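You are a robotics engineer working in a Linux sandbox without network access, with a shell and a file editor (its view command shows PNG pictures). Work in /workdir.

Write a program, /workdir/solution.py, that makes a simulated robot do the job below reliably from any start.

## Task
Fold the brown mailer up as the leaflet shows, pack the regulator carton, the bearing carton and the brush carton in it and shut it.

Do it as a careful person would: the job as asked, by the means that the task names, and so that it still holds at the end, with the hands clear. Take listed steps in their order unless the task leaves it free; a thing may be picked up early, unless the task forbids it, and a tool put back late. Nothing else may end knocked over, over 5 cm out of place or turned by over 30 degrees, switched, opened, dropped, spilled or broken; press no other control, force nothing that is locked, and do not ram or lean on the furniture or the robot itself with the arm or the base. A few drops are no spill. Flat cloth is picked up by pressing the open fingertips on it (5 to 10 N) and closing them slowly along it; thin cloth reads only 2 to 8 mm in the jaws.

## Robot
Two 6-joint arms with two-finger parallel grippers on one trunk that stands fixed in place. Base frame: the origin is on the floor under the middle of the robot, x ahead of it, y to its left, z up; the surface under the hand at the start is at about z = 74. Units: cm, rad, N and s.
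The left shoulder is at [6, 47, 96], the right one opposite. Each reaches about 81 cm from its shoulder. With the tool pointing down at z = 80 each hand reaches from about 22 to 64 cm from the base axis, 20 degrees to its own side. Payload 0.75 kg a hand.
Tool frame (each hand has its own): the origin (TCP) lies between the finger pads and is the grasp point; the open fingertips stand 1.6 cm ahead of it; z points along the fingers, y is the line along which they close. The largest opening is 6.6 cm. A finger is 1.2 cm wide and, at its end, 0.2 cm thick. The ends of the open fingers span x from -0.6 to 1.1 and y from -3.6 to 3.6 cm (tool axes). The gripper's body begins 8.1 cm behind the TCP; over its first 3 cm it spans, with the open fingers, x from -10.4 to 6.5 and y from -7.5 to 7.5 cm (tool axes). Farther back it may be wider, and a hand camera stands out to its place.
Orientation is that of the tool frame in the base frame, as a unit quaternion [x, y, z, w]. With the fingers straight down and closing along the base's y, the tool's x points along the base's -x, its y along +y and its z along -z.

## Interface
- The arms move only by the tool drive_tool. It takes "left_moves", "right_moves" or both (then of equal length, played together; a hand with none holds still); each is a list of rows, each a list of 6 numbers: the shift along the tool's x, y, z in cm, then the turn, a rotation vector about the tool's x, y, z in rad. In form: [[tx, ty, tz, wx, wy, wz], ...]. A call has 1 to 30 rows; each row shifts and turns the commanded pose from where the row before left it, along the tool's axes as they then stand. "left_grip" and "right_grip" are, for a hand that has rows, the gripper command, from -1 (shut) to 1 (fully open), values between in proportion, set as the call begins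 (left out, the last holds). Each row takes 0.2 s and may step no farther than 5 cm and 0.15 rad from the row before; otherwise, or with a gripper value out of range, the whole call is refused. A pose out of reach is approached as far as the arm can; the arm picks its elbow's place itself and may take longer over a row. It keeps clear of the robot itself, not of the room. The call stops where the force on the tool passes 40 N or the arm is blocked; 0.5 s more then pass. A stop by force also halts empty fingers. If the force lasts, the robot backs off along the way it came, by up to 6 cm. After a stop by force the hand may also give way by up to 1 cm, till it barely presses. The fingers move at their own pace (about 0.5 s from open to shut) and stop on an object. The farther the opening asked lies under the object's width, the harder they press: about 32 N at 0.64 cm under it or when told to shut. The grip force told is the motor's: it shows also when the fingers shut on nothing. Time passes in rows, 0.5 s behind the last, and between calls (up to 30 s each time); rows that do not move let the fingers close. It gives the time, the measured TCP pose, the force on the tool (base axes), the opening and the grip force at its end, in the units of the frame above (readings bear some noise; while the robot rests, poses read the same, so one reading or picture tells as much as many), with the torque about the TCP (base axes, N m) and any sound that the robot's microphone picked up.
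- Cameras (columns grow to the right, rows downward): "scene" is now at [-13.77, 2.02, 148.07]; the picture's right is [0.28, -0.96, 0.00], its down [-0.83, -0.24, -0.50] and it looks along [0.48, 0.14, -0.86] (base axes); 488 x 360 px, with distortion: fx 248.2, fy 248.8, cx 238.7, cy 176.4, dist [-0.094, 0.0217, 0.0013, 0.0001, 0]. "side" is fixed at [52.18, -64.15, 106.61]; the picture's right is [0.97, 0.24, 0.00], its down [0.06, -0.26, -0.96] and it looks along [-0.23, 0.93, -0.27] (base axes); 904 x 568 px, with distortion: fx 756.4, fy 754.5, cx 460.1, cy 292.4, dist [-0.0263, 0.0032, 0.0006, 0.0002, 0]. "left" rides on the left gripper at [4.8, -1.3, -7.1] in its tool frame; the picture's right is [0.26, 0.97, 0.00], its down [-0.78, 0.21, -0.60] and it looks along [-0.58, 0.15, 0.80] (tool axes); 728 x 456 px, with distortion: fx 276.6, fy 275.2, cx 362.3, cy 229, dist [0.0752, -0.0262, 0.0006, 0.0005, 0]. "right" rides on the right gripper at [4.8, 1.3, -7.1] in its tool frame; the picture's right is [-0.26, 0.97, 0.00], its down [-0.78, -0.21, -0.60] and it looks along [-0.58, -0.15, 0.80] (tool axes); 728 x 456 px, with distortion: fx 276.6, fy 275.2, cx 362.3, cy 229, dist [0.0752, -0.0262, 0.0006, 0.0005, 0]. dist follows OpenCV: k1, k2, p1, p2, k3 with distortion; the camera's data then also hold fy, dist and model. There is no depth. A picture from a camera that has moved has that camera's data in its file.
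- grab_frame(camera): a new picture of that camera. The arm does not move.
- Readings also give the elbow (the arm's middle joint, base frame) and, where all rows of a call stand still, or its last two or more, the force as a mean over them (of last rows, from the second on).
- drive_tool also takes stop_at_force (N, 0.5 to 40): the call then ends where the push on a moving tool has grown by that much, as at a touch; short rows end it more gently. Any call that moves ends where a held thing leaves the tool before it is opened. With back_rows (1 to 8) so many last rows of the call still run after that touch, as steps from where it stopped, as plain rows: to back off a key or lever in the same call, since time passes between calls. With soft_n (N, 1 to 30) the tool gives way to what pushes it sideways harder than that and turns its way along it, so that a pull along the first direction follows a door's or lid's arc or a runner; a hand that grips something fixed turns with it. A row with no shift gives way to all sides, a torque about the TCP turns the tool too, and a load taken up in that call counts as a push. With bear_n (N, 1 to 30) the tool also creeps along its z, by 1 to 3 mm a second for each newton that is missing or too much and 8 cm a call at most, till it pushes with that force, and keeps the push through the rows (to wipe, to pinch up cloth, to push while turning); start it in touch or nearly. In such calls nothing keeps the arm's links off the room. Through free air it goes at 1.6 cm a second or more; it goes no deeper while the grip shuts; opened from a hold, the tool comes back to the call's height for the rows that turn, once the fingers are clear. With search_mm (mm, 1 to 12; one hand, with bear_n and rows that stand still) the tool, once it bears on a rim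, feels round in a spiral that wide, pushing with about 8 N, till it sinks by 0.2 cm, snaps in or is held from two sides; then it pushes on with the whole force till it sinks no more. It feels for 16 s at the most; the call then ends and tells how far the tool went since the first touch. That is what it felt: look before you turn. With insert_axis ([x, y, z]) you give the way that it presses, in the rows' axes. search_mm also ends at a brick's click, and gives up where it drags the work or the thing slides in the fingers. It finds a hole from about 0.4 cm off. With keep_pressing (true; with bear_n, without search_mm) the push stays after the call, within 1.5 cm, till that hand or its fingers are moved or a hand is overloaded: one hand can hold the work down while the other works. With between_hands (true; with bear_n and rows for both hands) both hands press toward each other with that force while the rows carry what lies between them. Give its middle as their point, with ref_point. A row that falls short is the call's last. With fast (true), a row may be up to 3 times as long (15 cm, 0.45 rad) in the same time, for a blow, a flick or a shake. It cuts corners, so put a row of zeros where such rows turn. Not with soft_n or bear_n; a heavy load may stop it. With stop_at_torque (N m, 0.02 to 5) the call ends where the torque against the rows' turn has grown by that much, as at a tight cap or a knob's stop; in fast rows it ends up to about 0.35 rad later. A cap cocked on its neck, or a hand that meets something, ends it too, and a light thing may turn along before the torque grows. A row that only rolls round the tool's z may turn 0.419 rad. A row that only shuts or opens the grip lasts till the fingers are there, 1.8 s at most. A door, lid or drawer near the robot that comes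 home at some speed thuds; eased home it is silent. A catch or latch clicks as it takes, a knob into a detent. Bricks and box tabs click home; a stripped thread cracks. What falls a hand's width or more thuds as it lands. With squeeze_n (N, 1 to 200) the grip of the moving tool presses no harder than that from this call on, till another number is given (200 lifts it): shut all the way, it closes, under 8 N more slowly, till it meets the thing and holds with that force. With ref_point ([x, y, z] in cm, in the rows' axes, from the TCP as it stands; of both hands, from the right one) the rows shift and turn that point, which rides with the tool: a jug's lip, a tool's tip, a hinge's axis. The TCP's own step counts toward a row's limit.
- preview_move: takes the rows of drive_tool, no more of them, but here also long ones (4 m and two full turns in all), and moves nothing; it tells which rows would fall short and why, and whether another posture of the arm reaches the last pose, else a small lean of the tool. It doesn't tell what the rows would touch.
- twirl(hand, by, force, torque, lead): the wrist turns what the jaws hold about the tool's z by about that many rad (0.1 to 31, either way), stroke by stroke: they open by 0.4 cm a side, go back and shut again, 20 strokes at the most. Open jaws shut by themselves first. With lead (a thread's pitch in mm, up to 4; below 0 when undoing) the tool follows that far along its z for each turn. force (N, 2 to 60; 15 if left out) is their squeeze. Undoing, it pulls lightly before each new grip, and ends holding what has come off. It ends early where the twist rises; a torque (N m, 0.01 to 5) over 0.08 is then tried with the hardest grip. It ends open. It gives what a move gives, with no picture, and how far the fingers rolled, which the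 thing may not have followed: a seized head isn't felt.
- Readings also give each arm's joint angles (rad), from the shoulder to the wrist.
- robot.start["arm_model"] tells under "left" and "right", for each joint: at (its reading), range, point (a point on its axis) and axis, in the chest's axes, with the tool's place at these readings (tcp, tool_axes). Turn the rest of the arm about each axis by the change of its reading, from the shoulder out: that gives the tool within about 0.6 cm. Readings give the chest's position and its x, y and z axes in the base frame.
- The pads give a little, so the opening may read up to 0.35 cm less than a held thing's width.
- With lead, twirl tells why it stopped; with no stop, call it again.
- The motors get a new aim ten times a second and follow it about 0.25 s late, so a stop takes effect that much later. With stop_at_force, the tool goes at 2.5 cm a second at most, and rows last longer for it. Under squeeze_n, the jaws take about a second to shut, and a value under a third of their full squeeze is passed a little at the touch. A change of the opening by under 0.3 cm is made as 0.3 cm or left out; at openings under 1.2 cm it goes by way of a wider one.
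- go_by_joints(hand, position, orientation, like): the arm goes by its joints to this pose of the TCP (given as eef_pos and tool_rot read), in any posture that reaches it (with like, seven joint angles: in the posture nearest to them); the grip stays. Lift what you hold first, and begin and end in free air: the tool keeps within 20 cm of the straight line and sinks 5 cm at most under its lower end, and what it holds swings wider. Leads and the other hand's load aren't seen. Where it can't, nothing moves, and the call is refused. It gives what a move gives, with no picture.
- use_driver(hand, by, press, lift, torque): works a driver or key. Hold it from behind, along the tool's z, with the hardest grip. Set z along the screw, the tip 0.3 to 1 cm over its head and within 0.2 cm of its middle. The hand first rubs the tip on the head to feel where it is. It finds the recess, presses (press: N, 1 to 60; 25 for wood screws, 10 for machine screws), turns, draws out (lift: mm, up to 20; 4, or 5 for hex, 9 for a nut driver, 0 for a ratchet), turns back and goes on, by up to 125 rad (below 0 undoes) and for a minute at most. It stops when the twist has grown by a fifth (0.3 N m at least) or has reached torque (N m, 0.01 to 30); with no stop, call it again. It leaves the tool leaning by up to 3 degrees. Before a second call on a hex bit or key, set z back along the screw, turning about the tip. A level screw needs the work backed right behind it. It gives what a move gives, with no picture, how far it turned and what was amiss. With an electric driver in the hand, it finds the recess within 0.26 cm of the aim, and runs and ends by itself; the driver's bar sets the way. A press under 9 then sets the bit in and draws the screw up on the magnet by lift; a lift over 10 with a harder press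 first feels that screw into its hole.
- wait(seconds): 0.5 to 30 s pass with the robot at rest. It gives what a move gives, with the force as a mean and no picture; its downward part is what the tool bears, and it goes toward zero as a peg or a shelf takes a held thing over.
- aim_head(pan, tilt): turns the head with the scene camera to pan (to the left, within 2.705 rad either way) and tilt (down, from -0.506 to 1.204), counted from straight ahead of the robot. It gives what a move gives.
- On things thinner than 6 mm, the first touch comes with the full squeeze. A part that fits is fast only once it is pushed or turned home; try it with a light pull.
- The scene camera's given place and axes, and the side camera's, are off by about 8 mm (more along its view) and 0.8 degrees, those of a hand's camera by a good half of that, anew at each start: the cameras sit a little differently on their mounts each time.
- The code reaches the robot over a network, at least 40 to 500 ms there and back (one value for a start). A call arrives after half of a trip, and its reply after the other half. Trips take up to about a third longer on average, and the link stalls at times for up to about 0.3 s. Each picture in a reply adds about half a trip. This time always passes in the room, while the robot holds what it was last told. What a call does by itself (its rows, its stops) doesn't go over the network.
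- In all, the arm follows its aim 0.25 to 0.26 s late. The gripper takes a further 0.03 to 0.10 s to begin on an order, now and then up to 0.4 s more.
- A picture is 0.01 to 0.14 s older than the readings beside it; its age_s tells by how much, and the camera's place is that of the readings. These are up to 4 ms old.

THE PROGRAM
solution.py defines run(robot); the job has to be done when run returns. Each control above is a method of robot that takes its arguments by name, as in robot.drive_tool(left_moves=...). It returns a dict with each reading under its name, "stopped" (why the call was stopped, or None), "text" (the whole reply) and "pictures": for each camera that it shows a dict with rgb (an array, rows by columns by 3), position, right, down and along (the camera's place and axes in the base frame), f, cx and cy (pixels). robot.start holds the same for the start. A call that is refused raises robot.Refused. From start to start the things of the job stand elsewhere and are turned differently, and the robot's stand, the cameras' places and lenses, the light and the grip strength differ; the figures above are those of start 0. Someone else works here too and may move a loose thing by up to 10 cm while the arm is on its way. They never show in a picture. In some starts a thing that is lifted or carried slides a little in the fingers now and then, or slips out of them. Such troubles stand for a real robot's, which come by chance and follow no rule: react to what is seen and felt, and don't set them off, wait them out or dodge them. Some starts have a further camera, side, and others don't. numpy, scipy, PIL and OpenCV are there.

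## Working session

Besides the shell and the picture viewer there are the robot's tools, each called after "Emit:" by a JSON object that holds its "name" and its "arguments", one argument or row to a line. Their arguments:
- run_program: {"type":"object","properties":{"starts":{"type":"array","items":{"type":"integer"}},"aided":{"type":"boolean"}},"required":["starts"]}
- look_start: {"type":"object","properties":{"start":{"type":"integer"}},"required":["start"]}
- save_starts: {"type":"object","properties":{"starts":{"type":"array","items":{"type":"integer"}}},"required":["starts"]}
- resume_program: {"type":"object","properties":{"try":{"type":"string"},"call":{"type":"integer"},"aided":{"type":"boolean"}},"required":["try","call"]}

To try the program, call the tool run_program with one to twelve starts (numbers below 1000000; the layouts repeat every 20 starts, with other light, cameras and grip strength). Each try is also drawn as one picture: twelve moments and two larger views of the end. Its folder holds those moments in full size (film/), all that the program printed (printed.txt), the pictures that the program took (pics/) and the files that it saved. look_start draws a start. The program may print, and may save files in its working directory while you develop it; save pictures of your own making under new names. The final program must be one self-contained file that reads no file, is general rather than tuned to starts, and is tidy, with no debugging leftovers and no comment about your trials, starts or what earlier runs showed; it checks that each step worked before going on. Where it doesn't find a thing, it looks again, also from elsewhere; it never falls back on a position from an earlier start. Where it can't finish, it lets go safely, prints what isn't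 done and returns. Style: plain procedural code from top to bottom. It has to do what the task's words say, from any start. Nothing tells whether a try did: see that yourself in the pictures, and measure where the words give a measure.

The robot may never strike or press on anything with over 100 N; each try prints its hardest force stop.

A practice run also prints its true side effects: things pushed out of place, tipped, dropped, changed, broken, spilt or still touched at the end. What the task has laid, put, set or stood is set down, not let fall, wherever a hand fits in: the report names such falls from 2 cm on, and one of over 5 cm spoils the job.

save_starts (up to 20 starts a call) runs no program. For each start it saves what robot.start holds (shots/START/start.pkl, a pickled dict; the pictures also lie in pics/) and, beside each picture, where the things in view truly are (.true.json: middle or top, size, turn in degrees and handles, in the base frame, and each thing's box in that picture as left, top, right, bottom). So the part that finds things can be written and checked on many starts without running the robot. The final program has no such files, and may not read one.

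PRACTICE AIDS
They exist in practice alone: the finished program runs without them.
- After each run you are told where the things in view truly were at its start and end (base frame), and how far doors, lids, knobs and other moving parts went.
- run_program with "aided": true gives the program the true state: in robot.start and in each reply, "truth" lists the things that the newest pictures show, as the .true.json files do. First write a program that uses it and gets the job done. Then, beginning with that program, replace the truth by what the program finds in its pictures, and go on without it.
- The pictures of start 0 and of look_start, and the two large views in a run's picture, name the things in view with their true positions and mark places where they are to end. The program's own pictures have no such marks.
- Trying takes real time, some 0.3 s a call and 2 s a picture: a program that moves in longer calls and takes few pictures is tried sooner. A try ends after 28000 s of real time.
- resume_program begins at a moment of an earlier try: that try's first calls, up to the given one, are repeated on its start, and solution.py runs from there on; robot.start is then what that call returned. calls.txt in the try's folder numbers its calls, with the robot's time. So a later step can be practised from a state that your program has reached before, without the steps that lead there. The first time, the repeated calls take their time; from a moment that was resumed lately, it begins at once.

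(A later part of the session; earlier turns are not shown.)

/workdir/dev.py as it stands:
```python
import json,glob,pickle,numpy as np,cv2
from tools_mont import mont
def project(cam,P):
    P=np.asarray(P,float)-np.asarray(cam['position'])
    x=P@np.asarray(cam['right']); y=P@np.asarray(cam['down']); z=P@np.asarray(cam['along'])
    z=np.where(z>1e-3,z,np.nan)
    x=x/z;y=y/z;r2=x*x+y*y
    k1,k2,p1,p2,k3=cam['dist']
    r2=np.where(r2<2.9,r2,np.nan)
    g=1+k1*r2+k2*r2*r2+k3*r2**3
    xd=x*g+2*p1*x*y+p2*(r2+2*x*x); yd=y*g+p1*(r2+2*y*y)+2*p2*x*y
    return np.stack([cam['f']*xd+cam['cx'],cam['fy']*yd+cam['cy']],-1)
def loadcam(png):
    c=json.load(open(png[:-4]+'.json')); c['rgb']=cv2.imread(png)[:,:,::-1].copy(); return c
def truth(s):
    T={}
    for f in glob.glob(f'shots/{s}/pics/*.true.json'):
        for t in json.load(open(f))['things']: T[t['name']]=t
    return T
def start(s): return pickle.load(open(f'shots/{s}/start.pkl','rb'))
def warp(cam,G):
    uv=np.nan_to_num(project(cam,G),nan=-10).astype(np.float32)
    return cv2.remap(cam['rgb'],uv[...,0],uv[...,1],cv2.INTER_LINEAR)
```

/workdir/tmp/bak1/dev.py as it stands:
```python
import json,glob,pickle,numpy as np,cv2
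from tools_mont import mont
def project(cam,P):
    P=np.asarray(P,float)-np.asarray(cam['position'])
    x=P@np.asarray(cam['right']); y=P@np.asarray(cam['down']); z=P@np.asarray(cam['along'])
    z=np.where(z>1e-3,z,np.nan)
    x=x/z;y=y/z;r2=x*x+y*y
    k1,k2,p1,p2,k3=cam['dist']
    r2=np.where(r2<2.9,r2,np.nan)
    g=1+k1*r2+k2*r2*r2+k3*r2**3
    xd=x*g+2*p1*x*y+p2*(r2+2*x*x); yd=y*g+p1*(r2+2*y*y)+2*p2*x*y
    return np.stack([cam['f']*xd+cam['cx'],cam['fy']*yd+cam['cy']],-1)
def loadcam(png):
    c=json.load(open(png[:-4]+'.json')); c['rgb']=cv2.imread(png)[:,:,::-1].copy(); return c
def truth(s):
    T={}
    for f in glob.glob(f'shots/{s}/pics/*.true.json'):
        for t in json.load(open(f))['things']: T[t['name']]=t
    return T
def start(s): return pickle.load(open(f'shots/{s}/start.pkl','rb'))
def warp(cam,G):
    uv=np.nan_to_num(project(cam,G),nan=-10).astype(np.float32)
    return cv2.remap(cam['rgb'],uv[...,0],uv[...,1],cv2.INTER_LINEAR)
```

```bash
cd /workdir; cat first.py; cat geo.py; cat kin.py
```

```text
from steps import *
from vis import *
from itertools import product
from scipy.spatial import cKDTree
SQUARE = rz(-np.pi / 2)
HANDY, NEAR, FOLDING, PACKING = V(27, 10, -1.2), V(30, 18, -np.pi / 2), V(38.5, 7, -np.pi / 2), V(32.5, 2, -np.pi / 2)
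def still(robot, h, grip=None, rows=2):
    move(robot, {h: [aim(h)] * rows}, {} if grip is None else {h: grip})
def visit(robot, h, t, grip=None):
    move(robot, {h: swing(h, t) + [t[:2]]}, {} if grip is None else {h: grip}, step=4.0, free=True)
def shoot(robot, name):
    keep(robot.grab_frame(camera=name)); return 'fake' in S or picture(name)
def sight(robot, name, loose={}, learn=False, skip=()):
    pic = shoot(robot, name)
    if 'fake' in S: return {}
    S.pop('seen', None); got = locate(name, pic, loose, learn, skip); log_view(name, pic, got)
    if got: S['ang'].update({k: got[k] for k in loose if k in got})
    return got
def log_view(name, pic, got):
    T = S['T'].get(''); n = S['views'] = S.get('views', 0) + 1
    pickle.dump((name, pic, dict(S['ang']), S['box'], S['fix'], S['T']), open(f'view_{n:03d}.pkl', 'wb'))
    cv2.imwrite(f'view_{n:03d}.jpg', overlay(pic, f"{n} {name} call {S['calls']}") if 'seen' in S else pic['rgb'][:, :, ::-1])
    note('  view', n, name, got and ' '.join(f'{k}={v:.1f}' for k, v in got.items()), S['box'] * (1, 1, 57.3), 'err', (S['box'] * (1, 1, 57.3) - V(*T['centre'][:2], T['yaw'])) if T else '')
def aside(h): return V(30, 33 * SIDE[h], 96), SQUARE @ tool(h, 0, 5, 100)
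def survey(robot):
    begin_vision(); S['box'] = V(32, 8, -np.pi / 2)
    for h in sorted(SIDE, key=lambda h: tip(h)[0][1] * SIDE[h], reverse=True): visit(robot, h, aside(h), 1)
    if 'fake' in S: T = S['T']['']; S['box'] = V(*T['centre'][:2], np.radians(T['yaw']))
    else: score, S['box'] = find_mailer(shoot(robot, 'scene'), 180); note('blank', score)
    sight(robot, 'scene', learn=True); S['bench'] = S['pics'].get('scene'); S['heights'] = np.zeros(GRID.shape[:2])
    middle = at(V(0, 5, 0), np.eye(3))[0]
    for h in SIDE:
        centre = V(np.clip(middle[0], 33, 38), np.clip(middle[1] * SIDE[h], -8, 22) * SIDE[h], TABLE)
        for u, v, far, yaw, tilt, roll in ((8, 0, 21, 0, 5, 0), (2, 6, 22, 15, 42, 25), (2, -3, 24, -5, 57, 80), (13, 0, 18, 0, 12, 90), (9, -2, 15, -10, 8, 150)):
            R = SQUARE @ tool(h, yaw, tilt, roll); t = centre + SQUARE @ V(sign(h) * u, v, 0) - far * R[:, 2], R
            if reaches(h, t): visit(robot, h, t); sight(robot, h, learn=True)
            else: print('skip', h, u, v)
        visit(robot, h, aside(h))
    S['heights'] = relief(S['bench']) if 'fake' not in S else S['fake'].relief()
    S['inland'] = bench_map(S['bench']) if 'fake' not in S else S['fake'].inland(); choose_places()
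    note('fix', np.degrees(S['off']['left']), np.degrees(S['off']['right']), S['fix'][9:12], S['fix'][21:24], np.sqrt(np.diag(S['cov']))[:3])
def inland(p, box=None):
    box = S['box'] if box is None else box
    return height_at((rz(box[2]) @ V(*p, 0) + box)[None], S['inland'])[0]
def choose_places():
    for name, first, last, point, margin in (('folding', FOLDING, FOLDING + V(1.7, 1.2, 0), (14.8, 0), 6), ('packing', PACKING, PACKING + V(3.5, -0.3, 0), (3, -5), 5.5)):
        S[name] = next((box for box in np.linspace(first, last, 9) if inland(point, box) > margin), last); note(name, S[name], float(inland(point, S[name])))
def reaches(h, t, spare=1.5):
    q = ik(h, t[0] - 1.6 * t[1][:, 2], t[1])
    return q is not None and (q > Q_LOW + 0.1).all() and (q < Q_HIGH - 0.08).all() and q[4] > 0.28 and np.linalg.norm(fk(h, q, True)[1] - shoulder(h)) < 60.6 - spare
HULL = np.array([(x, y * k, z) for k in (-1, 1) for x, y, z in ((3.5, 7.5, -9.6), (-3.5, 7.5, -9.6), (3.5, 7.5, -12), (-3.5, 7.5, -12), (6.5, 2.8, -9.6), (6.5, 2.8, -11.6), (-8, 2.7, -10.9), (-12, 2.7, -10.9), (-12, 2.7, -15.6), (3, 4, -5.3), (-2.6, 4, -5.3))])
def height_at(P, heights):
    return sample(heights, (P[..., 1::-1] - GRID[0, 0, 1::-1]) * 2)
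def room(t):
    P = HULL @ t[1].T + t[0]
    return min((P[:, 2] - TABLE - height_at(P, S['heights'])).min(), np.hypot(np.maximum(P[:, 0] - 17.7, 0), np.maximum(P[:, 2] - 83.3, 0)).min() - 0.9)
BALLS = np.array([(0, y, -2.5, 2) for y in (-3.3, 3.3)] + [(0, y, -6.5, 3) for y in (-3.1, 3.1)] + [(0, y, -11, 3.6) for y in (-4.5, 0, 4.5)] + [(4.1, 0, -10.6, 2.6), (-6, 0, -13, 3.3), (-9.3, 0, -13.3, 3.6), (0, 0, -16, 3.6), (0, 0, -21.6, 3.6)])
def mailer_points(box=None, ang=None):
    box, ang = (S['box'], S['ang']) if box is None else (box, ang)
    P = np.vstack([(P * k + P.mean(0) * (1 - k)) @ R.T + t for name, (P, _, _) in RIMS.items() for R, t in [placed(name, box, ang)] for k in (1, 0.5)])
    return cKDTree(np.vstack([P[P[:, 2] > TABLE + 1], [0, 0, 0]]))
def gap(h, t, mailer, load=0):
    q = ik(h, t[0] - 1.6 * t[1][:, 2], t[1])
    if q is None: return -9
    elbow, wrist, _, _ = fk(h, q, True)
    centres = np.vstack([BALLS[:, :3] @ t[1].T + t[0], np.linspace(wrist, elbow, 9)[1:], t[0] + UP * load / 2])
    return (mailer.query(centres)[0] - np.r_[BALLS[:, 3], [3.4] * 8, load]).min()
def steady(robot, h, spots, ang={}):
    B = rz(S['box'][2]); mailer = mailer_points(S['box'], ang)
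    for (u, v), tilt, aside_, roll in sorted(product(spots, (15, 25, 32, 38, 44), (0, 20, -20, 40, -40), (90, 60, 120, 30, 0)), key=lambda w: 12 * spots.index(w[0]) + w[1] + abs(w[2]) / 4):
        p = at(V(u, v, 0.3), B)[0]; d = turn(UP, aside_) @ unit((p - shoulder(h)) * (1, 1, 0)); R = B.T @ pointing(UP * cs(tilt)[0] - d * cs(tilt)[1], d) @ rz(np.radians(roll - 90 * bool(ang)))
        t = at(V(u, v, 0.3), R)
        if reaches(h, t, 2.5) and height_at(p + V((-2, 0, 0), (2, 0, 0), (0, 2, 0), (0, -2, 0)), S['heights']).max() < 1 and room(t) > 0.8 and gap(h, t, mailer) > -0.3:
            note('steady', tilt, u, v, aside_, roll); goto(robot, h, at(V(u, v, 9), R), -1); hold(robot, h, u, v, R, 28); return
    raise Stuck('no place to hold the mailer down')
def by_tuck(a, u, lean=0, length=17.86, r=3.1):
    return BACK + V(u, *cs(a)) * (1, length, length) + r * V(0, *cs(90 + lean)), turn(U_, lean) @ leaning(V_, 0, U_)
def haul(robot, h, held, stops, up=0.3):
    path = []
    for goal in stops:
        start = S['box'].copy()
        for k in np.linspace(0, 1, 2 + int(abs(goal - start)[2] / 0.15))[1:]:
            S['box'] = start + (goal - start) * k; path.append(at(held[0] + up * UP, held[1]))
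    move(robot, {h: path + [at(*held)] * 3}, step=1.2); rep('carried')
def lift_by_tuck(robot):
    h, g = 'left', 'right'; S['moving'] = LIDS; edge = V(-2, 29.72, 0); before = S['box'].copy(); taken = False
    steady(robot, g, [(14, -3), (14, 3), (6, -3), (6, 3), (0, -3), (3, -10), (-2, -10)])
    for attempt in range(7):
        glance(robot, h, {'tuck': 12}, (edge + V(0, -3, 9), leaning(V_, 5, U_)))
        if np.linalg.norm(S['box'] - before) > 3: break
        if S['ang'].get('tuck', 0) < 9: S['ang']['tuck'] = 15 if rock(robot, h, edge, V_, U_) or 'fake' in S else 5; continue
        taken = scoop(robot, h, V(4.3, 23.51, 0.15), V_, 6.21, by_tuck(0, 0)[1], S['ang']['tuck'], 3.7)
        if taken: break
        S['ang']['tuck'] = 5
    let_go(robot, g, 6); visit(robot, g, aside(g)); return taken
def carry_by_tuck(robot):
    h, g = 'left', 'right'; u = 4.3
    x, y, yaw = S['box']
    move(robot, {h: [at(*by_tuck(15, u, 5))]}, step=1); rep('ramp')
    haul(robot, h, by_tuck(15, u, 5), [V(*NEAR[:2], yaw), NEAR], 0)
    S['ang'].update(back=8, lid=6, tuck=80); unsure(1.5, 0.1); sight(robot, 'scene', dict(back=4, lid=6), skip=('tuck',))
    R = tool(g, 0, 42); visit(robot, g, at(V(19, 0, 9), R), 1); sight(robot, g, dict(back=4, lid=6), skip=('tuck',))
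    hold(robot, g, 13.5, 1.5, R); rep('held')
    u = local(tip(h)[0])[0]; lean = 5
    for a, tilt, pull in zip((26, 37, 48, 59, 70, 81, 92, 103, 114, 125, 105, 85, 75, 66), (0,) * 8 + (9, 20, 8, 10, 18, 24), (4,) * 10 + (3, 2, 2, 0)):
        length = np.hypot(*(local(tip(h)[0]) - by_tuck(0, 0, lean, 0)[0])[1:]); lean = tilt
        move(robot, {h: [at(*by_tuck(a, u, lean, length), pull * V(0, *cs(a)))]}, step=1.5); S['ang'].update(back=a, tuck=90 - a + lean)
        if a in (103, 125, 66): rep(f'{a} {length:.1f}'); snap(f'k{a}')
    let_go(robot, g, 8); visit(robot, g, (V(*S['folding'][:2], 91) + V(-2, -21, 0), SQUARE @ tool(g, 0, 28, 90)), 1); rep('let go')
    haul(robot, h, by_tuck(66, u, 26, length), [S['folding']], 0.2)
    move(robot, {h: [aim(h)] * 3 + [at(*by_tuck(66, u, 28, length, 8.5))]}, {h: 1}, free=True); rep('free'); S['moving'] = (); S['ang'].update(back=55, lid=2, tuck=15)
    goto(robot, h, at(V(-12, 2, 24), tool(h, 0, 24, 45))); unsure(1.5, 0.1); sight(robot, 'scene', dict(back=8, lid=5, tuck=20))
def tuck_in_reach():
    return all(reaches('left', at(p, leaning(V_, 0, U_)), 2) for p in (V(-2, 27, 0), V(4.3, 27.3, 1)))
def shove(robot):
    h = 'right'; hinge = V(16.4, -1.2, 0.15); grip = lambda a, r: swung((hinge + r * U_, leaning(U_, 90, V_)), hinge, -V_, a)
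    for attempt in range(4):
        lift_edge(robot, h, 'innerR', V(23.18, -1.2, 0), U_, V_, -12); S['moving'] = ('innerR',)
        goto(robot, h, at(*grip(50, 11)), 1); move(robot, {h: [at(*grip(42, 8.5))]}, free=True); move(robot, {h: [at(*grip(42, 4.9))]}, step=1.2); rep('in')
        still(robot, h, -1, 5); rep(f'pinch {width(h)}')
        if 'fake' in S or width(h) > 0.05: haul(robot, h, grip(42, 4.9), [HANDY], 0.3)
        move(robot, {h: [at(*grip(42, 4.9))] * 3 + [at(*grip(45, 11))]}, {h: 1}, free=True); S['moving'] = ()
        refind(robot, dict(innerR=8))
        if tuck_in_reach(): return
    raise Stuck('the mailer does not come within reach')
def refind(robot, loose={}):
    pic = shoot(robot, 'scene')
    if 'fake' in S: return 0
    score, box = find_mailer(pic, 45); note('   refind', float(score), box * (1, 1, 57.3)); before = S['box']
    if score < 0.25: raise Stuck('the mailer is not to be seen')
    S['box'] = box; unsure(1, 0.06); sight(robot, 'scene', loose); moved = np.linalg.norm((S['box'] - before) * (1, 1, 15))
    return moved
def glance(robot, h, loose={}, pose=None):
    for attempt in range(3):
        visit(robot, h, at(*(pose or (V(sign(h) * 21, -2.5, 15), tool(h, 0, 28, 90)))), 1); unsure(0.6, 0.04); before = S['box']
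        got = sight(robot, h, {k: v * (1 + attempt) for k, v in loose.items()}, True)
        if got is not None: break
        if refind(robot, loose) < 2: S['box'] = before
    S.setdefault('boxes', {})[h] = S['box']; return got
def bend_overhang(robot, h):
    s = sign(h); hinge = V(s * 16.4, -3.5, 0.15); along = lambda a, r: at(*swung((hinge + s * r * U_, leaning(s * U_, 90, V_)), hinge, -s * V_, a))
    R = leaning(s * U_, 62, V_); spot = lambda u, z: at(V(s * u, -3.5, z), R)
    goto(robot, h, spot(25.5, 9), 1); move(robot, {h: [spot(24.5, 3)]}, free=True); move(robot, {h: [spot(24, 1.2), spot(20.4, 1.2)]}, step=1); rep('under'); snap('o0')
    move(robot, {h: [along(28, 4.4)]}, step=0.5); still(robot, h, -1, 5); rep(f'pinch {width(h)}'); taken = 'fake' in S or width(h) > 0.05
    move(robot, {h: [along(a, 4.4) for a in (35, 42, 50)]}); rep('bent')
    move(robot, {h: [along(40, 4.4)] * 3 + [along(40, 10)]}, {h: 1}, free=True); rep('set'); return taken
def lift_edge(robot, h, panel, edge, out, mount, aside=0):
    S['moving'] = (panel, 'frontearL', 'frontearR')
    for attempt in range(4):
        got = glance(robot, h, {'back': 6, 'lid': 4, 'tuck': 10, panel: 12}, (V(sign(h) * 20, -4, 15), tool(h, 0, 24, 90)))
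        if S['ang'].get(panel, 0) > 9: break
        if panel != 'front' and inland((sign(h) * 21.6, -3.5)) < -1.6: S['ang'][panel] = 15 if bend_overhang(robot, h) else 5; continue
        goto(robot, h, at(edge - 3 * out + 7 * UP, leaning(out, 0, mount, aside)), 1); S['ang'][panel] = 13 if rock(robot, h, edge, out, mount, 48, aside) or 'fake' in S else 5
    else: raise Stuck(f'the {panel} panel does not come up')
    S['moving'] = ()
def lift_edges(robot):
    lift_edge(robot, 'right', 'innerR', V(23.18, -1.2, 0), U_, V_, -12)
    lift_edge(robot, 'left', 'innerL', V(-23.18, -1.2, 0), -U_, V_)
    lift_edge(robot, 'left', 'front', V(-3, -12.55, 0), -V_, -U_)
def hold_base(robot, g):
    glance(robot, g, dict(back=6, front=6)); R = tool(g, 10, 38); goto(robot, g, at(V(16, 0, 8), R)); hold(robot, g, 14.8, 0, R)
import numpy as np
from scipy.spatial.transform import Rotation as Rot
def sym(P): return [(u, v) for u, v in P] + [(-u, v) for u, v in P[::-1]]
PANELS = {'base': (None, (0, 0), (0, 1), sym([(8.82, -5.65), (8.82, 5.65)])),
 'front': ('base', (0, -5.65), (0, -1), sym([(8.5, -5.65), (8.5, -12.55), (1.05, -12.55), (0.7, -11.8), (0.1, -11.5)])),
 'back': ('base', (0, 5.65), (0, 1), sym([(8.5, 5.65), (8.5, 12.55)])),
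 'lid': ('back', (0, 12.55), (0, 1), sym([(7.7, 12.55), (7.7, 23.51)])),
 'tuck': ('lid', (0, 23.51), (0, 1), sym([(7.26, 23.51), (7.26, 27.4), (7.08, 28.3), (6.6, 29.05), (5.9, 29.55), (5.0, 29.72)]))}
for s, n in ((1, 'R'), (-1, 'L')):
    m = lambda P, t=1: [(s * u, t * v) for u, v in P]
    for t, w in ((-1, 'front'), (1, 'back')):
        PANELS[w + 'ear' + n] = (w, (8.5 * s, 0), (s, 0), m([(8.5, 5.83), (13.8, 5.83), (13.8, 10.73), (11.35, 12.13), (8.5, 12.3)], t))
    PANELS['outer' + n] = ('base', (8.82 * s, 0), (s, 0), m([(8.82, -5.78), (15.72, -5.78), (15.72, 5.78), (8.82, 5.78)]))
    PANELS['top' + n] = ('outer' + n, (15.72 * s, 0), (s, 0), m([(15.72, -5.45), (16.4, -5.45), (16.4, 5.45), (15.72, 5.45)]))
    PANELS['inner' + n] = ('top' + n, (16.4 * s, 0), (s, 0), m([(16.4, -5.4), (23.18, -5.1), (23.18, 5.1), (16.4, 5.4)]))
    PANELS['wing' + n] = ('lid', (7.7 * s, 0), (s, 0), m([(7.7, 12.7), (9.62, 13.23), (11.24, 14.37), (12.63, 15.88), (13.72, 17.49), (13.71, 20.69), (7.7, 22.8)]))
def fold(name, ang):
    if name == 'base': return np.eye(3), np.zeros(3)
    parent, at, out, _ = PANELS[name]
    R0, t0 = fold(parent, ang); at = np.array([*at, 0.15])
    R = Rot.from_rotvec(np.radians(ang.get(name, 0)) * np.array([out[1], -out[0], 0.])).as_matrix()
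    return R0 @ R, R0 @ (at - R @ at) + t0
def corners(name, ang):
    R, t = fold(name, ang); P = np.array(PANELS[name][3], float)
    return np.c_[P, np.full(len(P), 0.15)] @ R.T + t
import numpy as np
from scipy.spatial.transform import Rotation as Rot

SIDE = {'left': 1.0, 'right': -1.0}
UPPER, BEND, FORE, HAND = 30.594, 0.1974, 30.0, 19.97
Q_LOW = np.array([-3.05, -1.81, 0.035, -3.05, -1.83, -3.05])
Q_HIGH = np.array([3.05, 1.221, 3.10, 3.05, 2.19, 3.05])

def rx(a):
    c, s = np.cos(a), np.sin(a); return np.array([[1, 0, 0], [0, c, -s], [0, s, c]])
def ry(a):
    c, s = np.cos(a), np.sin(a); return np.array([[c, 0, s], [0, 1, 0], [-s, 0, c]])
def rz(a):
    c, s = np.cos(a), np.sin(a); return np.array([[c, -s, 0], [s, c, 0], [0, 0, 1]])
def shoulder(h): return np.array([6.0, 47.0 * SIDE[h], 96.0])
def fk(h, q, links=False):
    s = -SIDE[h]
    A = rz(s * q[0])
    e = shoulder(h) + A @ ry(q[1] + BEND) @ [0, 0, UPPER]
    F = A @ ry(q[1] + q[2])
    w = e + F[:, 2] * FORE
    R = F @ rz(s * q[3]) @ ry(q[4]) @ rz(s * q[5])
    if links: return e, w, w + R[:, 2] * HAND, R
    return w + R[:, 2] * HAND, R
def ik(h, p, R, near=None):
    s = -SIDE[h]
    d = np.asarray(p) - R[:, 2] * HAND - shoulder(h)
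    az = np.arctan2(d[1], d[0]); r = np.hypot(d[0], d[1]); L = np.hypot(r, d[2])
    if L > UPPER + FORE - 0.02: return None
    up = np.arctan2(r, d[2]) - np.arccos(np.clip((UPPER**2 + L*L - FORE**2) / (2*UPPER*L), -1, 1))
    fo = np.arctan2(r - UPPER*np.sin(up), d[2] - UPPER*np.cos(up))
    M = (rz(az) @ ry(fo)).T @ R
    b = np.arccos(np.clip(M[2, 2], -1, 1)); a = np.arctan2(M[1, 2], M[0, 2]); c = np.arctan2(M[2, 1], -M[2, 0])
    wrap = lambda x: (x + np.pi) % (2*np.pi) - np.pi
    c1 = np.array([s*az, up - BEND, fo - up + BEND, s*a, b, s*c])
    c2 = np.array([s*az, up - BEND, fo - up + BEND, s*wrap(a+np.pi), -b, s*wrap(c+np.pi)])
    if near is None: return c1
    return min((c1, c2), key=lambda q: np.abs(q - near).sum())
def joints(r, h): return np.array(r[h + '_joint angles'])[[0, 1, 3, 4, 5, 6]]
def pose(r, h): return np.array(r[h + '_eef_pos']), Rot.from_quat(r[h + '_tool_rot']).as_matrix()
def axes(h, q):
    s = -SIDE[h]
    A = rz(s * q[0]); F = A @ ry(q[1] + q[2]); G = F @ rz(s * q[3]); R = G @ ry(q[4])
    e, w, p, _ = fk(h, q, True)
    return np.array([[0, 0, s], A[:, 1], A[:, 1], s * F[:, 2], G[:, 1], s * R[:, 2]]), np.array([shoulder(h), shoulder(h), e, w, w, w])
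def jac(h, q, p):
    a, o = axes(h, q)
    return np.vstack([np.cross(a, p - o).T, a.T])
```

```bash
cd /workdir; cat vis.py; cat dry.py; cat tmp/all2.sh
```

```text
import cv2
from scipy.ndimage import map_coordinates
from scipy.optimize import minimize
from mot import *
from geo import *
CARTONS = {'regulator': (8.5, 5.2, 2.0), 'bearing': (4.6, 4.6, 1.7), 'brush': (6.2, 3.6, 1.6)}
MOUNT = [0.35] * 3 + [0.009] * 3
JOINT = [0.015, 0.02, 0.02, 0.04, 0.04, 0.05]
SLOT = {'left': slice(3, 15), 'right': slice(15, 27), 'scene': slice(27, 33)}
def begin_vision():
    S['fix'] = np.zeros(33); S['cov'] = np.diag(V(3, 3, 0.1, *(JOINT + MOUNT) * 2, *[0.9] * 3, *[0.015] * 3) ** 2)
def colours(pic):
    f = cv2.GaussianBlur(pic['rgb'].astype(np.float32), (0, 0), 0.7) + 4
    a, b, g = np.log(f[..., 0] / f[..., 1]), np.log(f[..., 1] / f[..., 2]), f[..., 1]
    like = (abs(a - b + 0.38) < 0.11) & (abs(a + b + 0.08) < 0.3) & (g > 70)
    a0, b0, g0 = [np.median(c[like]) if like.sum() > 300 else d for c, d in ((a, -0.23), (b, 0.15), (g, 130))]
    a, b, lit = a - a0, b - b0, g > 0.36 * g0
    return {'edge': f[..., 0] - np.exp(a0 + 0.185) * g,
            'bench': lit & (abs(a) < 0.12) & (abs(b) < 0.11),
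            'card': lit & (a > 0.27) & (a < 0.6) & (b > 0.02) & (b < 0.36),
            'label': (g > 1.25 * g0) & (a > 0.08) & (a < 0.3) & (b < 0.02) & (b > -0.3),
            'regulator': (b < -0.3) & (a < 0.1) & (f[..., 2] > 0.45 * g0),
            'bearing': lit & (b > 0.42) & (a > 0.1),
            'brush': (g > 0.3 * g0) & (a < -0.14) & (b > -0.02)}
def lens(name, pic, fix=None):
    fix = S['fix'][SLOT[name]] if fix is None else fix
    centre, axes = pic['position'], np.column_stack([pic['right'], pic['down'], pic['along']]); R = axes
    if name in SIDE:
        p0, R0 = fk(name, pic['q']); p, R = fk(name, pic['q'] + fix[:6])
        centre, axes = p + R @ R0.T @ (centre - p0), R @ R0.T @ axes
    centre, axes = centre + R @ fix[-6:-3], Rot.from_rotvec(R @ fix[-3:]).as_matrix() @ axes
    k1, k2, p1, p2, k3 = pic['dist']
    def project(P):
        Q = (P - centre) @ axes; z = np.maximum(Q[..., 2], 0.5); x, y = Q[..., 0] / z, Q[..., 1] / z
        r = np.minimum(x * x + y * y, 2.9); g = 1 + r * (k1 + r * (k2 + r * k3)); near = r < 2.9
        x, y = x * g + near * (2 * p1 * x * y + p2 * (r + 2 * x * x)), y * g + near * (p1 * (r + 2 * y * y) + 2 * p2 * x * y)
        return np.stack([pic['f'] * x + pic['cx'], pic['fy'] * y + pic['cy']], -1)
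    return project, centre
def sample(image, px, outside=0.0):
    return map_coordinates(image.astype(np.float32), [px[..., 1], px[..., 0]], order=1, cval=outside)
def rim(name):
    P = np.array(PANELS[name][3], float); D = np.roll(P, -1, 0) - P; L = np.linalg.norm(D, axis=1)
    turn = np.sign((P[:, 0] * D[:, 1] - P[:, 1] * D[:, 0]).sum())
    rows = [(*(p + d * t), 0.15, *(d / n * turn), 0, min(t, 1 - t) * n > 0.25) for p, d, n in zip(P, D, L) if n > 0 for t in np.arange(0, 1, 1 / np.ceil(n / 0.5))]
    rows = np.array(rows); return rows[:, :3], rows[:, 3:6], rows[:, 6] > 0
RIMS = {name: rim(name) for name in PANELS}
def placed(name, box, ang):
    R, t = fold(name, ang); B = rz(box[2]); return B @ R, B @ t + V(box[0], box[1], TABLE)
def silhouette(project, box, ang, shape):
    mask = np.zeros(shape, np.uint8)
    for name, (P, _, _) in RIMS.items():
        R, t = placed(name, box, ang); cv2.fillPoly(mask, [(project(P @ R.T + t) * 4).round().astype(np.int32)], 1, shift=2)
    return mask
def misfit(col, project, box, ang, margin):
    mask = silhouette(project, box, ang, col['card'].shape); ring = lambda k: np.ones((2 * k * margin + 1,) * 2)
    inside, around = cv2.erode(mask, ring(1)) > 0, cv2.dilate(mask, ring(6)) > cv2.dilate(mask, ring(1))
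    return (col['bench'][inside].sum() + col['card'][around].sum()) / (col['card'][inside].sum() + 1)
def outline(project, centre, box, ang, shape, skip=()):
    mask = silhouette(project, box, ang, shape); parts = []
    for name, (P, T, use) in RIMS.items():
        R, t = placed(name, box, ang); W = P @ R.T + t; N = R[:, 2]
        facing = np.sign((centre - W) @ N); out = np.cross(T, UP)
        lift = 0.15 * facing * (((centre - W) * (out @ R.T)).sum(1) < 0)
        W = W + lift[:, None] * N; px = project(W); along = project(W + 0.1 * T @ R.T) - px
        n = along[:, ::-1] * (1, -1); n /= np.linalg.norm(n, axis=1)[:, None] + 1e-9
        n *= np.sign(((project(W + 0.1 * out @ R.T) - px) * n).sum(1))[:, None]
        if name not in skip: parts.append((np.full(use.sum(), name), (P + lift[:, None] * UP)[use], px[use], n[use]))
    names, P, px, n = (np.concatenate(c) for c in zip(*parts))
    free = (sample(mask, px + 3 * n, 1) < 0.3) & (sample(mask, px + 6 * n, 1) < 0.3) & (sample(mask, px - 3 * n) > 0.7)
    return names[free], P[free], px[free], n[free]
def edges(col, px, n, reach):
    s = np.arange(-reach - 3, reach + 3.1, 0.5); X = px[:, None] + n[:, None] * s[:, None]
    c = sample(col['edge'], X); inner, outer = sample(col['card'], X) > 0.5, sample(col['bench'], X) > 0.5
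    g = (c[:, 4:-8] - c[:, 8:-4]) * (inner[:, :-12] & outer[:, 12:])
    j = (g * (1 - 0.4 * abs(s[6:-6]) / reach)).argmax(1); i = np.arange(len(j)); g = c[:, 4:-8] - c[:, 8:-4]
    good = inner[i, j] & outer[i, j + 12] & (g[i, j] > 5) & (j > 0) & (j < g.shape[1] - 1); j = np.clip(j, 1, g.shape[1] - 2)
    bend = np.minimum(g[i, j - 1] - 2 * g[i, j] + g[i, j + 1], -1e-3)
    return good, s[6:-6][j] + np.clip(0.25 * (g[i, j - 1] - g[i, j + 1]) / bend, -1, 1)
def locate(name, pic, loose={}, learn=False, skip=()):
    col = colours(pic); keys = list(loose); own = np.arange(33)[SLOT[name]]
    start = np.r_[S['box'], S['fix'][3:], np.zeros(6), [S['ang'].get(k, 0) for k in keys]]; x = start.copy()
    wobble = ([0.05] * 3 + [0.003] * 3) if name in SIDE else ([0.05] * 3 + [0.0003] * 3)
    prior = np.diag(np.r_[np.zeros(33), wobble, list(loose.values())] ** 2); prior[:33, :33] = S['cov']; weight = np.linalg.inv(prior)
    def model(x):
        fix = x[own].copy(); fix[-6:] += x[33:39]
        return *lens(name, pic, fix), x[:3], {**S['ang'], **dict(zip(keys, x[39:]))}
    def pixels(x, names, P):
        project, _, box, ang = model(x); W = np.zeros_like(P)
        for k in set(names):
            R, t = placed(k, box, ang); W[names == k] = P[names == k] @ R.T + t
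        return project(W)
    for reach in (36, 28, 20, 12, 8, 5, 3, 3) if name in SIDE else (8, 6, 4, 3, 2, 2):
        names, P, px, n = outline(*model(x), col['card'].shape, skip); good, miss = edges(col, px, n, reach)
        if good.sum() < 12: return None
        names, P, px, n, miss = names[good], P[good], px[good], n[good], miss[good]; J = np.zeros((len(P), len(x)))
        for i in (0, 1, 2, *own, *range(33, len(x))):
            J[:, i] = ((pixels(x + 1e-4 * np.eye(len(x))[i], names, P) - px) * n).sum(1) / 1e-4
        step = np.zeros(len(x)); scale = max(0.8, reach / 5)
        for k in range(6):
            w = 0.3 / scale ** 2 / (1 + ((miss - J @ step) / (scale * max(1, 3 - k))) ** 2); H = J.T @ (J * w[:, None]) + weight
            step = np.linalg.solve(H, J.T @ (w * miss) + weight @ (start - x))
        x += step
    fits = abs(miss - J @ step) < 1.5; cov = np.linalg.inv(H)
    S['seen'] = (model(x), px, n, miss, names)
    project, _, box, ang = model(x); wrong = misfit(col, project, box, ang, 4 if name in SIDE else 2)
    if fits.sum() < 20 or wrong > 0.12: note('   rejected', int(fits.sum()), float(wrong)); return None
    S['box'] = x[:3]
    if learn:
        S['fix'], S['cov'] = x[:33], cov[:33, :33]
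        for h in SIDE:
            off = x[SLOT[h]][:6]; S['aim'][h] = S['aim'][h] + off - S['off'][h]; S['off'][h] = off
    else: S['cov'][:3, :3] = cov[:3, :3]
    return {'points': int(fits.sum()), 'share': fits.mean(), 'wrong': 100 * wrong, **{k: x[39 + i] for i, k in enumerate(keys) if cov[39 + i, 39 + i] < (loose[k] / 3) ** 2}}
def unsure(shift=0.6, turn=0.04):
    S['cov'][:3] = 0; S['cov'][:, :3] = 0; S['cov'][:3, :3] = np.diag(V(shift, shift, turn) ** 2)
GRID = np.stack([*np.meshgrid(np.arange(-5, 95, 0.5), np.arange(-65, 85, 0.5), indexing='ij'), np.full((200, 300), TABLE)], -1)
def plan_view(name, pic, image, height=0):
    return sample(image, lens(name, pic)[0](GRID + height * UP))
def relief(pic):
    col = colours(pic); spot = lambda r: cv2.getStructuringElement(cv2.MORPH_ELLIPSE, (r, r))
    things = cv2.morphologyEx((plan_view('scene', pic, col['bench'] | col['card']) < 0.5).astype(np.uint8), cv2.MORPH_OPEN, spot(4))
    white = cv2.morphologyEx((plan_view('scene', pic, col['label']) > 0.5).astype(np.uint8), cv2.MORPH_CLOSE, spot(3))
    stands, feet = np.zeros_like(white), np.ones_like(white); eye = (pic['position'][1::-1] - GRID[0, 0, 1::-1]) * 2
    for contour in cv2.findContours(cv2.morphologyEx(white, cv2.MORPH_OPEN, spot(3)), cv2.RETR_EXTERNAL, cv2.CHAIN_APPROX_SIMPLE)[0]:
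        if cv2.contourArea(contour) < 400: continue
        hull = cv2.approxPolyDP(cv2.convexHull(contour), 2, True)[:, 0]; cv2.fillConvexPoly(stands, hull, 1)
        for a, b in zip(hull, np.roll(hull, -1, 0)):
            if unit((b - a)[::-1] * (1, -1)) @ unit(eye - (a + b) / 2) > 0.7: cv2.line(feet, a.tolist(), b.tolist(), 0)
    tall = cv2.dilate(stands * np.minimum(1.1 * cv2.distanceTransform(feet, cv2.DIST_L2, 3), 28), spot(7))
    return np.maximum(2.5 * (things | stands), tall)
def bench_map(pic):
    col = colours(pic); top = cv2.morphologyEx((plan_view('scene', pic, col['bench'] | col['card']) > 0.5).astype(np.uint8), cv2.MORPH_OPEN, np.ones((5, 5)))
    _, labels, stats, _ = cv2.connectedComponentsWithStats(top); bench = np.zeros_like(top)
    cv2.fillConvexPoly(bench, cv2.convexHull(np.argwhere(labels == 1 + stats[1:, 4].argmax())[:, ::-1].astype(np.int32)), 1)
    return (cv2.distanceTransform(bench, cv2.DIST_L2, 5) - cv2.distanceTransform(1 - bench, cv2.DIST_L2, 5)) / 2
def find_mailer(pic, span):
    col = colours(pic); view = plan_view('scene', pic, col['card']) - plan_view('scene', pic, col['bench']); best = (0, None)
    view = cv2.copyMakeBorder(view, 80, 80, 80, 80, cv2.BORDER_CONSTANT); eye = lens('scene', pic)[1]
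    on_bench = lambda P: ((eye + (P - eye) * (TABLE - eye[2]) / (P[:, 2:] - eye[2]))[:, 1::-1] - S['box'][1::-1]) * 2 + 80
    for yaw in S['box'][2] + np.radians(np.arange(-span, span, 3)):
        shape = silhouette(on_bench, V(*S['box'][:2], yaw), S['ang'], (161, 161))
        score = cv2.matchTemplate(view, (2.0 * shape - cv2.dilate(shape, np.ones((9, 9)))).astype(np.float32), cv2.TM_CCORR) / shape.sum()
        i = np.unravel_index(score.argmax(), score.shape)
        if score[i] > best[0]: best = (score[i], V(*GRID[i][:2], yaw))
    return best
def cuboid(kind, spot, base=0):
    corners = np.array([(a, b, c) for a in (-0.5, 0.5) for b in (-0.5, 0.5) for c in (0, 1)]) * CARTONS[kind]
    return corners @ rz(spot[2]).T + V(spot[0], spot[1], TABLE + base)
def find_carton(name, pic, kind, near=None, within=14):
    col = colours(pic); project = lens(name, pic)[0]; a, b, c = CARTONS[kind]
    body, label = [cv2.blur(plan_view(name, pic, col[k], c), (9, 9)) for k in (kind, 'label')]
    clear = cv2.blur(plan_view(name, pic, col['label'] | col['card'], c), (25, 25))
    hint = np.sqrt(body * label) * (clear < 0.6)
    if near is not None: hint *= np.linalg.norm(GRID[..., :2] - near[:2], axis=-1) < within
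    if hint.max() < 0.08: return None
    guess = GRID[np.unravel_index(hint.argmax(), hint.shape)]
    span = project(np.array([guess + V(u, v, z) for u in (-7, 7) for v in (-7, 7) for z in (0, c)]))
    low, high = np.maximum(span.min(0), 0).astype(int), np.minimum(span.max(0), pic['rgb'].shape[1::-1]).astype(int)
    k = max(1, int(np.sqrt(np.prod(high - low) / 6000))); rows, cols = np.mgrid[low[1]:high[1]:k, low[0]:high[0]:k].reshape(2, -1)
    vote = (1.0 * col[kind] + 0.8 * col['label'] - col['bench'] - col['card'] - sum(col[o] for o in CARTONS if o != kind) - 0.05)[rows, cols]; px = np.c_[cols, rows]
    def inside(spot):
        hull = cv2.convexHull(project(cuboid(kind, spot)).astype(np.float32))[:, 0]; d = np.roll(hull, -1, 0) - hull
        n = d[:, ::-1] * (1, -1) / (np.linalg.norm(d, axis=1)[:, None] + 1e-6)
        return np.clip(0.5 - (px @ n.T - (hull * n).sum(1)).max(1) / (1.5 * k), 0, 1)
    tries = [minimize(lambda s: -vote @ inside(s), s, method='Nelder-Mead', options={'initial_simplex': s + np.vstack([np.zeros(3), np.diag([1, 1, 0.3])]), 'xatol': 0.01, 'fatol': 0.5}) for s in [V(*guess[:2], t) for t in np.arange(0, np.pi, np.pi / 4)]]
    best = min(tries, key=lambda t: t.fun)
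    area = cv2.contourArea(cv2.convexHull(project(cuboid(kind, best.x)).astype(np.float32))) / k ** 2
    return best.x, -best.fun / area
def picture(name):
    return {**S['pics'][name], 'q': q_now(name) - S['off'][name] if name in SIDE else None}
def overlay(pic, tag=''):
    (project, centre, box, ang), px, n, miss, names = S['seen']; im = pic['rgb'][:, :, ::-1].copy()
    for k, (P, T, use) in RIMS.items():
        R, t = placed(k, box, ang); cv2.polylines(im, [(project(P @ R.T + t) * 4).round().astype(np.int32)], True, (255, 255, 0), 1, cv2.LINE_AA, 2)
    for p, m in zip(px + n * miss[:, None], miss): cv2.circle(im, tuple((p * 4).round().astype(int).tolist()), 5, (0, 0, 255) if abs(m) > 1.5 else (0, 255, 255), -1, cv2.LINE_AA, 2)
    cv2.putText(im, tag, (5, 20), 0, 0.6, (255, 255, 255), 2); return im
import numpy as np, cv2, sys, importlib
from kin import *
from geo import *
import mot
from mot import S
from dev import start, truth
def hexa(a, b, n=0.7):
    # a,b = (x0,x1,y0,y1,z) two end rectangles; surface samples
    out = []
    for t in np.linspace(0, 1, max(2, int(abs(a[4]-b[4])/n)+2)):
        x0, x1, y0, y1, z = np.array(a)*(1-t)+np.array(b)*t
        X, Y = np.meshgrid(np.linspace(x0, x1, max(2, int(abs(x1-x0)/n)+2)), np.linspace(y0, y1, max(2, int(abs(y1-y0)/n)+2)))
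        k = np.ones(X.shape, bool)
        if 0 < t < 1: k[1:-1, 1:-1] = False
        out.append(np.c_[X[k], Y[k], np.full(k.sum(), z)])
    return np.vstack(out)
FING = np.vstack([hexa((-.6, .6, 0, .2, 1.6), (-2.6, 3.0, 0.1, 2.5, -3.7), .5), hexa((-2.6, 3.0, .1, 2.5, -3.7), (-2.6, 3.0, .1, 2.5, -8), .8)])
BODY = np.vstack([hexa((-3.5, 3.5, -7.5, 7.5, -8), (-3.5, 3.5, -7.5, 7.5, -10.5)), hexa((3.5, 6.5, -2.8, 2.8, -8), (3.5, 6.5, -2.8, 2.8, -10)),
    hexa((-12, -4, -2.7, 2.7, -9.3), (-12, -4, -2.7, 2.7, -14)), hexa((-3, 3, -3, 3, -10.5), (-3, 3, -3, 3, -22), 1.2)])
def cloud(p, R, w):
    F = np.vstack([FING+[0, w/2, 0], (FING+[0, w/2, 0])*[1, -1, 1]])
    return F@R.T+p, BODY@R.T+p
def pdist(P, name, ang):
    R, t = fold(name, ang); Q = (P-t)@R; V = np.array(PANELS[name][3], float); A = V; B = np.roll(V, -1, 0); D = B-A
    d = Q[:, None, :2]-A; k = np.clip((d*D).sum(-1)/((D*D).sum(-1)+1e-9), 0, 1)
    e = np.linalg.norm(d-k[..., None]*D, axis=-1).min(1)
    cr = ((A[:, 1] > Q[:, None, 1]) != (B[:, 1] > Q[:, None, 1])) & (d[..., 0] < D[:, 0]*d[..., 1]/np.where(D[:, 1] == 0, 1e-9, D[:, 1]))
    e[cr.sum(1) % 2 == 1] = 0
    return np.hypot(e, Q[:, 2]-0.15).min()-0.15
class Fake:
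    class Refused(Exception): pass
    def __init__(s, n):
        s.start = start(n); s.q = {h: joints(s.start, h) for h in SIDE}; s.cmd = {h: pose(s.start, h) for h in SIDE}; s.w = {h: 6.6 for h in SIDE}; s.t = 0; s.shots = []; s.truth = list(truth(n).values()); s.start['truth'] = s.truth; s.n = n; s.bad = {}
        s.cartons = {k: np.array([*t['centre'][:2], np.radians(t['yaw'])]) for k in ('regulator', 'bearing', 'brush') for t in [truth(n)[k + ' carton']]}
    def relief(s):
        import glob
        f = sorted(glob.glob(f'runs/*_start{s.n}/relief.npy'))
        return np.load(f[0] if f else f"tmp/relief{int(s.n in (9, 10, 13, 15))}.npy")
    def inland(s):
        from vis import bench_map
        return bench_map({**s.start['pictures']['scene'], 'q': None})
    def reply(s):
        r = dict(time=s.t, stopped=None, text='', truth=s.truth, pictures={})
        for h in SIDE:
            q = S['aim'][h]-S['off'][h]; p, R = fk(h, q)
            r.update({h+'_eef_pos': p, h+'_tool_rot': Rot.from_matrix(R).as_quat(), h+'_joint angles': np.insert(q, 2, 0), h+'_grip_width': s.w[h], h+'_contact_force': -S['push'][h], h+'_finger_force': 0.0})
        return r
    def drive_tool(s, **a):
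        n = max(len(a.get(h+'_moves', [])) for h in SIDE); s.t += 0.2*n+0.7; worst = {}
        for h in SIDE:
            if h+'_grip' in a: s.w[h] = 3.3*(a[h+'_grip']+1)
            for m in a.get(h+'_moves', []):
                if np.linalg.norm(m[:3]) > 5 or np.linalg.norm(m[3:]) > 0.15: print('   !!! ROW TOO LONG', h, m)
        from scipy.spatial import cKDTree
        rows = S['rows']; c = S['box']; B = rz(c[2]); C = np.array([c[0], c[1], 74.])
        for i in range(n):
            cl = {}
            for h in SIDE:
                q = rows[h][i] if h in rows else S['aim'][h]
                cl[h] = cloud(*fk(h, q), s.w[h])
                if h not in rows: continue
                e, w, _, _ = fk(h, q, True); worst[h[0]+':reach'] = min(worst.get(h[0]+':reach', 99), 60.6-np.linalg.norm(w-shoulder(h)))
                worst[h[0]+':q5'] = min(worst.get(h[0]+':q5', 99), abs(q[4])*5)
                A = np.vstack(cl[h])
                worst[h[0]+':beam'] = min(worst.get(h[0]+':beam', 99), np.hypot(np.maximum(A[:, 0]-17.7, 0), np.maximum(A[:, 2]-83.3, 0)).min())
                worst[h[0]+':table'] = min(worst.get(h[0]+':table', 99), cl[h][1][:, 2].min()-76)
                if 'heights' in S:
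                    from first import height_at
                    ring = np.array([(3.2*np.cos(t), 3.2*np.sin(t), -1) for t in np.arange(0, 6.2, 0.8)] + [(0, 0, -3.4)])
                    Q = np.vstack([A[::5], (np.linspace(w, e, 9)[:, None] + ring).reshape(-1, 3)]); H = height_at(Q, S['heights'])
                    if (H > 3).any(): worst[h[0]+':stand'] = min(worst.get(h[0]+':stand', 99), ((Q[:, 2] - 74 - H)[H > 3]).min() / 2.4 - 1)
                if i % 2 == 0 or i == n-1:
                  for part, P in zip('fb', cl[h]):
                    P = (P-C)@B
                    for name in PANELS:
                        if name in S['touching'].get(h, ()) and part == 'f' or corners(name, S['ang'])[:, 2].max() < 0.5 or name in S['moving']: continue
                        k = h[0]+part+':'+name; worst[k] = min(worst.get(k, 99), pdist(P, name, S['ang']))
            worst['hands'] = min(worst.get('hands', 99), cKDTree(np.vstack(cl['left'])).query(np.vstack(cl['right']), distance_upper_bound=5)[0].min())
        import traceback; st = [f.name for f in traceback.extract_stack()][::-1]; st = st[st.index('move') + 1:]; where = '<'.join(st[:2])
        for k, v in worst.items():
            if v < (0.05 if k[1] == 'f' else 0.45) and not (k[1] == 'f' and st[0] in ('roll_side', 'fold_wing', 'shut', 'seat', 'push_ear')):
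                d = s.bad.setdefault((S.get('stage', '')[6:], where), {}); d[k] = min(d.get(k, 9), round(float(v), 1))
        return s.reply()
    def wait(s, seconds): return s.reply()
    def grab_frame(s, camera):
        r = s.reply(); r['pictures'] = {camera: None}; return r
    def check(s, tag):
        c = S['box']; B = rz(c[2]); C = np.array([c[0], c[1], 74.]); out = {}
        for h in SIDE:
            for part, P in zip('fb', cloud(*fk(h, S['aim'][h]), s.w[h])):
                for name in PANELS:
                    if corners(name, S['ang'])[:, 2].max() > 0.5:
                        d = pdist((P-C)@B, name, S['ang'])
                        if d < 1: out[h[0]+part+':'+name] = round(float(d), 1)
        if s.want: print('   snap', tag, out)
    def snap(s, tag):
        c = S['box']; B = rz(c[2]); C = np.array([c[0], c[1], 74.]); k = 7; ims = []
        for ax in (np.array([[1, 0, 0], [0, -1, 0]]), np.array([[1, 0, 0], [0, 0, -1]]), np.array([[0, 1, 0], [0, 0, -1]])):
            top = ax[1, 1] != 0; im = np.full((330, 420 if ax[0, 0] else 330, 3), 255, np.uint8)
            px = lambda P: ((P@ax.T)*k+[im.shape[1]/2, 200 if top else 310]).round().astype(np.int32)
            beam = (np.array([[17.7, y, z] for y, z in ((-40, 77), (50, 77), (50, 83.3), (-40, 83.3))])-C)@B
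            cv2.polylines(im, [px(beam)], True, (160, 160, 160))
            for h, col in (('left', (255, 120, 0)), ('right', (0, 150, 0))):
                for x, y in px((np.vstack(cloud(*fk(h, S['aim'][h]), s.w[h]))-C)@B): cv2.circle(im, (int(x), int(y)), 0, col)
            for name in PANELS: cv2.polylines(im, [px(corners(name, S['ang']))], True, (0, 0, 200))
            ims.append(im)
        im = np.hstack(ims); cv2.putText(im, tag, (5, 15), 0, 0.5, (0, 0, 0)); s.shots.append(im)
if __name__ == '__main__':
    r = Fake(int(sys.argv[1])); S['fake'] = r; r.want = sys.argv[2:]
    import solution, os; S['talk'] = os.environ.get('TALK')
    try: solution.run(r)
    except ValueError as e:
        import traceback; print([(f.name, f.lineno) for f in traceback.extract_tb(e.__traceback__)][1:-2], e)
    finally:
        for k, v in r.bad.items(): print('  ', *k, ' '.join(f'{a}={b}' for a, b in v.items()))
        print('time', round(r.t), 'calls', S['calls'])
        if r.shots: cv2.imwrite('tmp/d.png', np.vstack(r.shots))
for n in "$@"; do echo $n; done | xargs -P 4 -I{} sh -c 'python dry.py {} > tmp/dry_{}.txt 2>&1'
for n in "$@"; do echo "== $n: $(grep -v '^   ' tmp/dry_$n.txt | tr '\n' ' ' | cut -c1-330)"; done
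```

```bash
cd /workdir; TALK=1 python dry.py 4 2>&1 | grep -vE "^\s*[0-9]+ [lr] aim" | head -60; python - <<'E'
from dev import *
import numpy as np
for n in range(20):
    T=truth(n); print(n, np.round(T['brown mailer']['centre'][:2]) if 'brown mailer' in T else '', *[(k[:3], *np.round(T[k+' carton']['centre'][:2]).astype(int).tolist(), round(T[k+' carton']['yaw'])) for k in ('regulator','bearing','brush')])
E
```

```text
folding [40.2   8.2  -1.57] 4.99
packing [36.    1.7  -1.57] 2.62
fix [0. 0. 0. 0. 0. 0.] [0. 0. 0. 0. 0. 0.] [0. 0. 0.] [0. 0. 0.] [3.  3.  0.1]
steady 15 14 -3 0 90
   down [-0.  0.  0.]
   down [0. 0. 0.]
   down [0. 0. 0.]
   down [-0.  0.  0.]
   down [-0.  0. -0.]
   down [-0. -0. -0.]
   route 9.26
   route 3.35
   down [-0.  0.  0.]
   pick regulator miss [0. 0. 0.] w 0.0 ('hand', 'right') ('lean', 30) ('mount', -1) ('tilt', 0)
   to [  50.5   -12.5  -112.22]
   route 1.06
   down [-0.  0. -0.]
   put regulator [ 0.    0.   -0.15] 0.0 [-0. -0. -0.]
   route 1.77
   down [0. 0. 0.]
   pick regulator miss [ 0. -0.  0.] w 0.0 ('hand', 'right') ('lean', 0) ('mount', -1) ('tilt', 0)
   route 0.73
   down [ 0. -0.  0.]
   put regulator [-0.   -0.   -0.15] 0.0 [-0. -0. -0.]
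[('run', 3), ('go', 68), ('stage_n', 48), ('pack', 174)] the bearing carton is out of reach
   k0 carry_by_tuck<stage_d hands=0.2
   g0 bend_overhang<lift_edge r:table=-2.9
   g0 still<bend_overhang r:table=-1.9
   g0 rock<lift_edge lb:wingL=0.3
   d fold_over<fold_front lb:lid=-0.1 lb:tuck=-0.1 lb:wingR=0.1
   f push_ear<stage_g lb:wingL=-0.1 lb:tuck=0.3 l:table=0.4
   e2 push_ear<stage_h rb:wingR=-0.1 r:table=0.4
   s2 raise_side<stage_k lb:tuck=0.1
   s3 iron<lock_side lb:wingL=0.0
   box haul<stage_m rb:lid=-0.1
   m put<pack rb:tuck=-0.1 rb:lid=0.1
   m descend<put rb:lid=0.1 rb:tuck=-0.1
time 687 calls 338
0 [29. 14.] ('reg', 49, -6, 87) ('bea', 59, 17, 136) ('bru', 58, 5, -144)
1 [26. 21.] ('reg', 51, 1, -86) ('bea', 33, -9, -171) ('bru', 58, 17, -51)
2 [39. 21.] ('reg', 48, -7, 156) ('bea', 64, 10, 22) ('bru', 57, 2, -107)
3 [32.  7.] ('reg', 38, -12, 140) ('bea', 56, -3, -137) ('bru', 65, 10, -62)
4 [34. 11.] ('reg', 58, -4, 32) ('bea', 66, 16, 69) ('bru', 62, 7, 99)
5 [26. 22.] ('reg', 43, -6, 65) ('bea', 52, 10, 58) ('bru', 60, 5, 2)
6 [29. 21.] ('reg', 42, -8, -32) ('bea', 48, 0, 67) ('bru', 54, 6, -97)
7 [36. 25.] ('reg', 50, -8, -120) ('bea', 51, 6, 133) ('bru', 61, 6, -12)
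8 [30. 12.] ('reg', 43, -18, 162) ('bea', 54, 15, -130) ('bru', 62, 6, -119)
9 [28. -3.] ('reg', 34, -33, -137) ('bea', 44, -34, -116) ('bru', 53, -20, -96)
10 [36.  1.] ('reg', 37, -31, 1) ('bea', 63, -22, 87) ('bru', 48, -28, 67)
11 [30. 10.] ('reg', 44, -11, 117) ('bea', 57, -2, 34) ('bru', 56, 11, -56)
12 [30. 14.] ('reg', 49, -6, -71) ('bea', 35, -5, 22) ('bru', 64, 13, 7)
13 [34.  5.] ('reg', 31, -30, 89) ('bea', 47, -30, -8) ('bru', 51, -14, -154)
14 [30.  7.] ('reg', 44, -20, 152) ('bea', 59, 10, 98) ('bru', 61, -8, -44)
15 [31.  3.] ('reg', 25, -30, 90) ('bea', 40, -29, -38) ('bru', 50, -17, 179)
16 [29. 14.] ('reg', 41, -14, 127) ('bea', 55, 18, 67) ('bru', 60, -2, 12)
17 [28. 19.] ('reg', 49, -7, 27) ('bea', 65, 18, -55) ('bru', 51, 8, -35)
18 [27. 20.] ('reg', 45, -12, 12) ('bea', 50, 6, -58) ('bru', 58, 15, 150)
19 [33.  6.] ('reg', 66, -15, -49) ('bea', 50, -22, 83) ('bru', 58, -10, -60)
```

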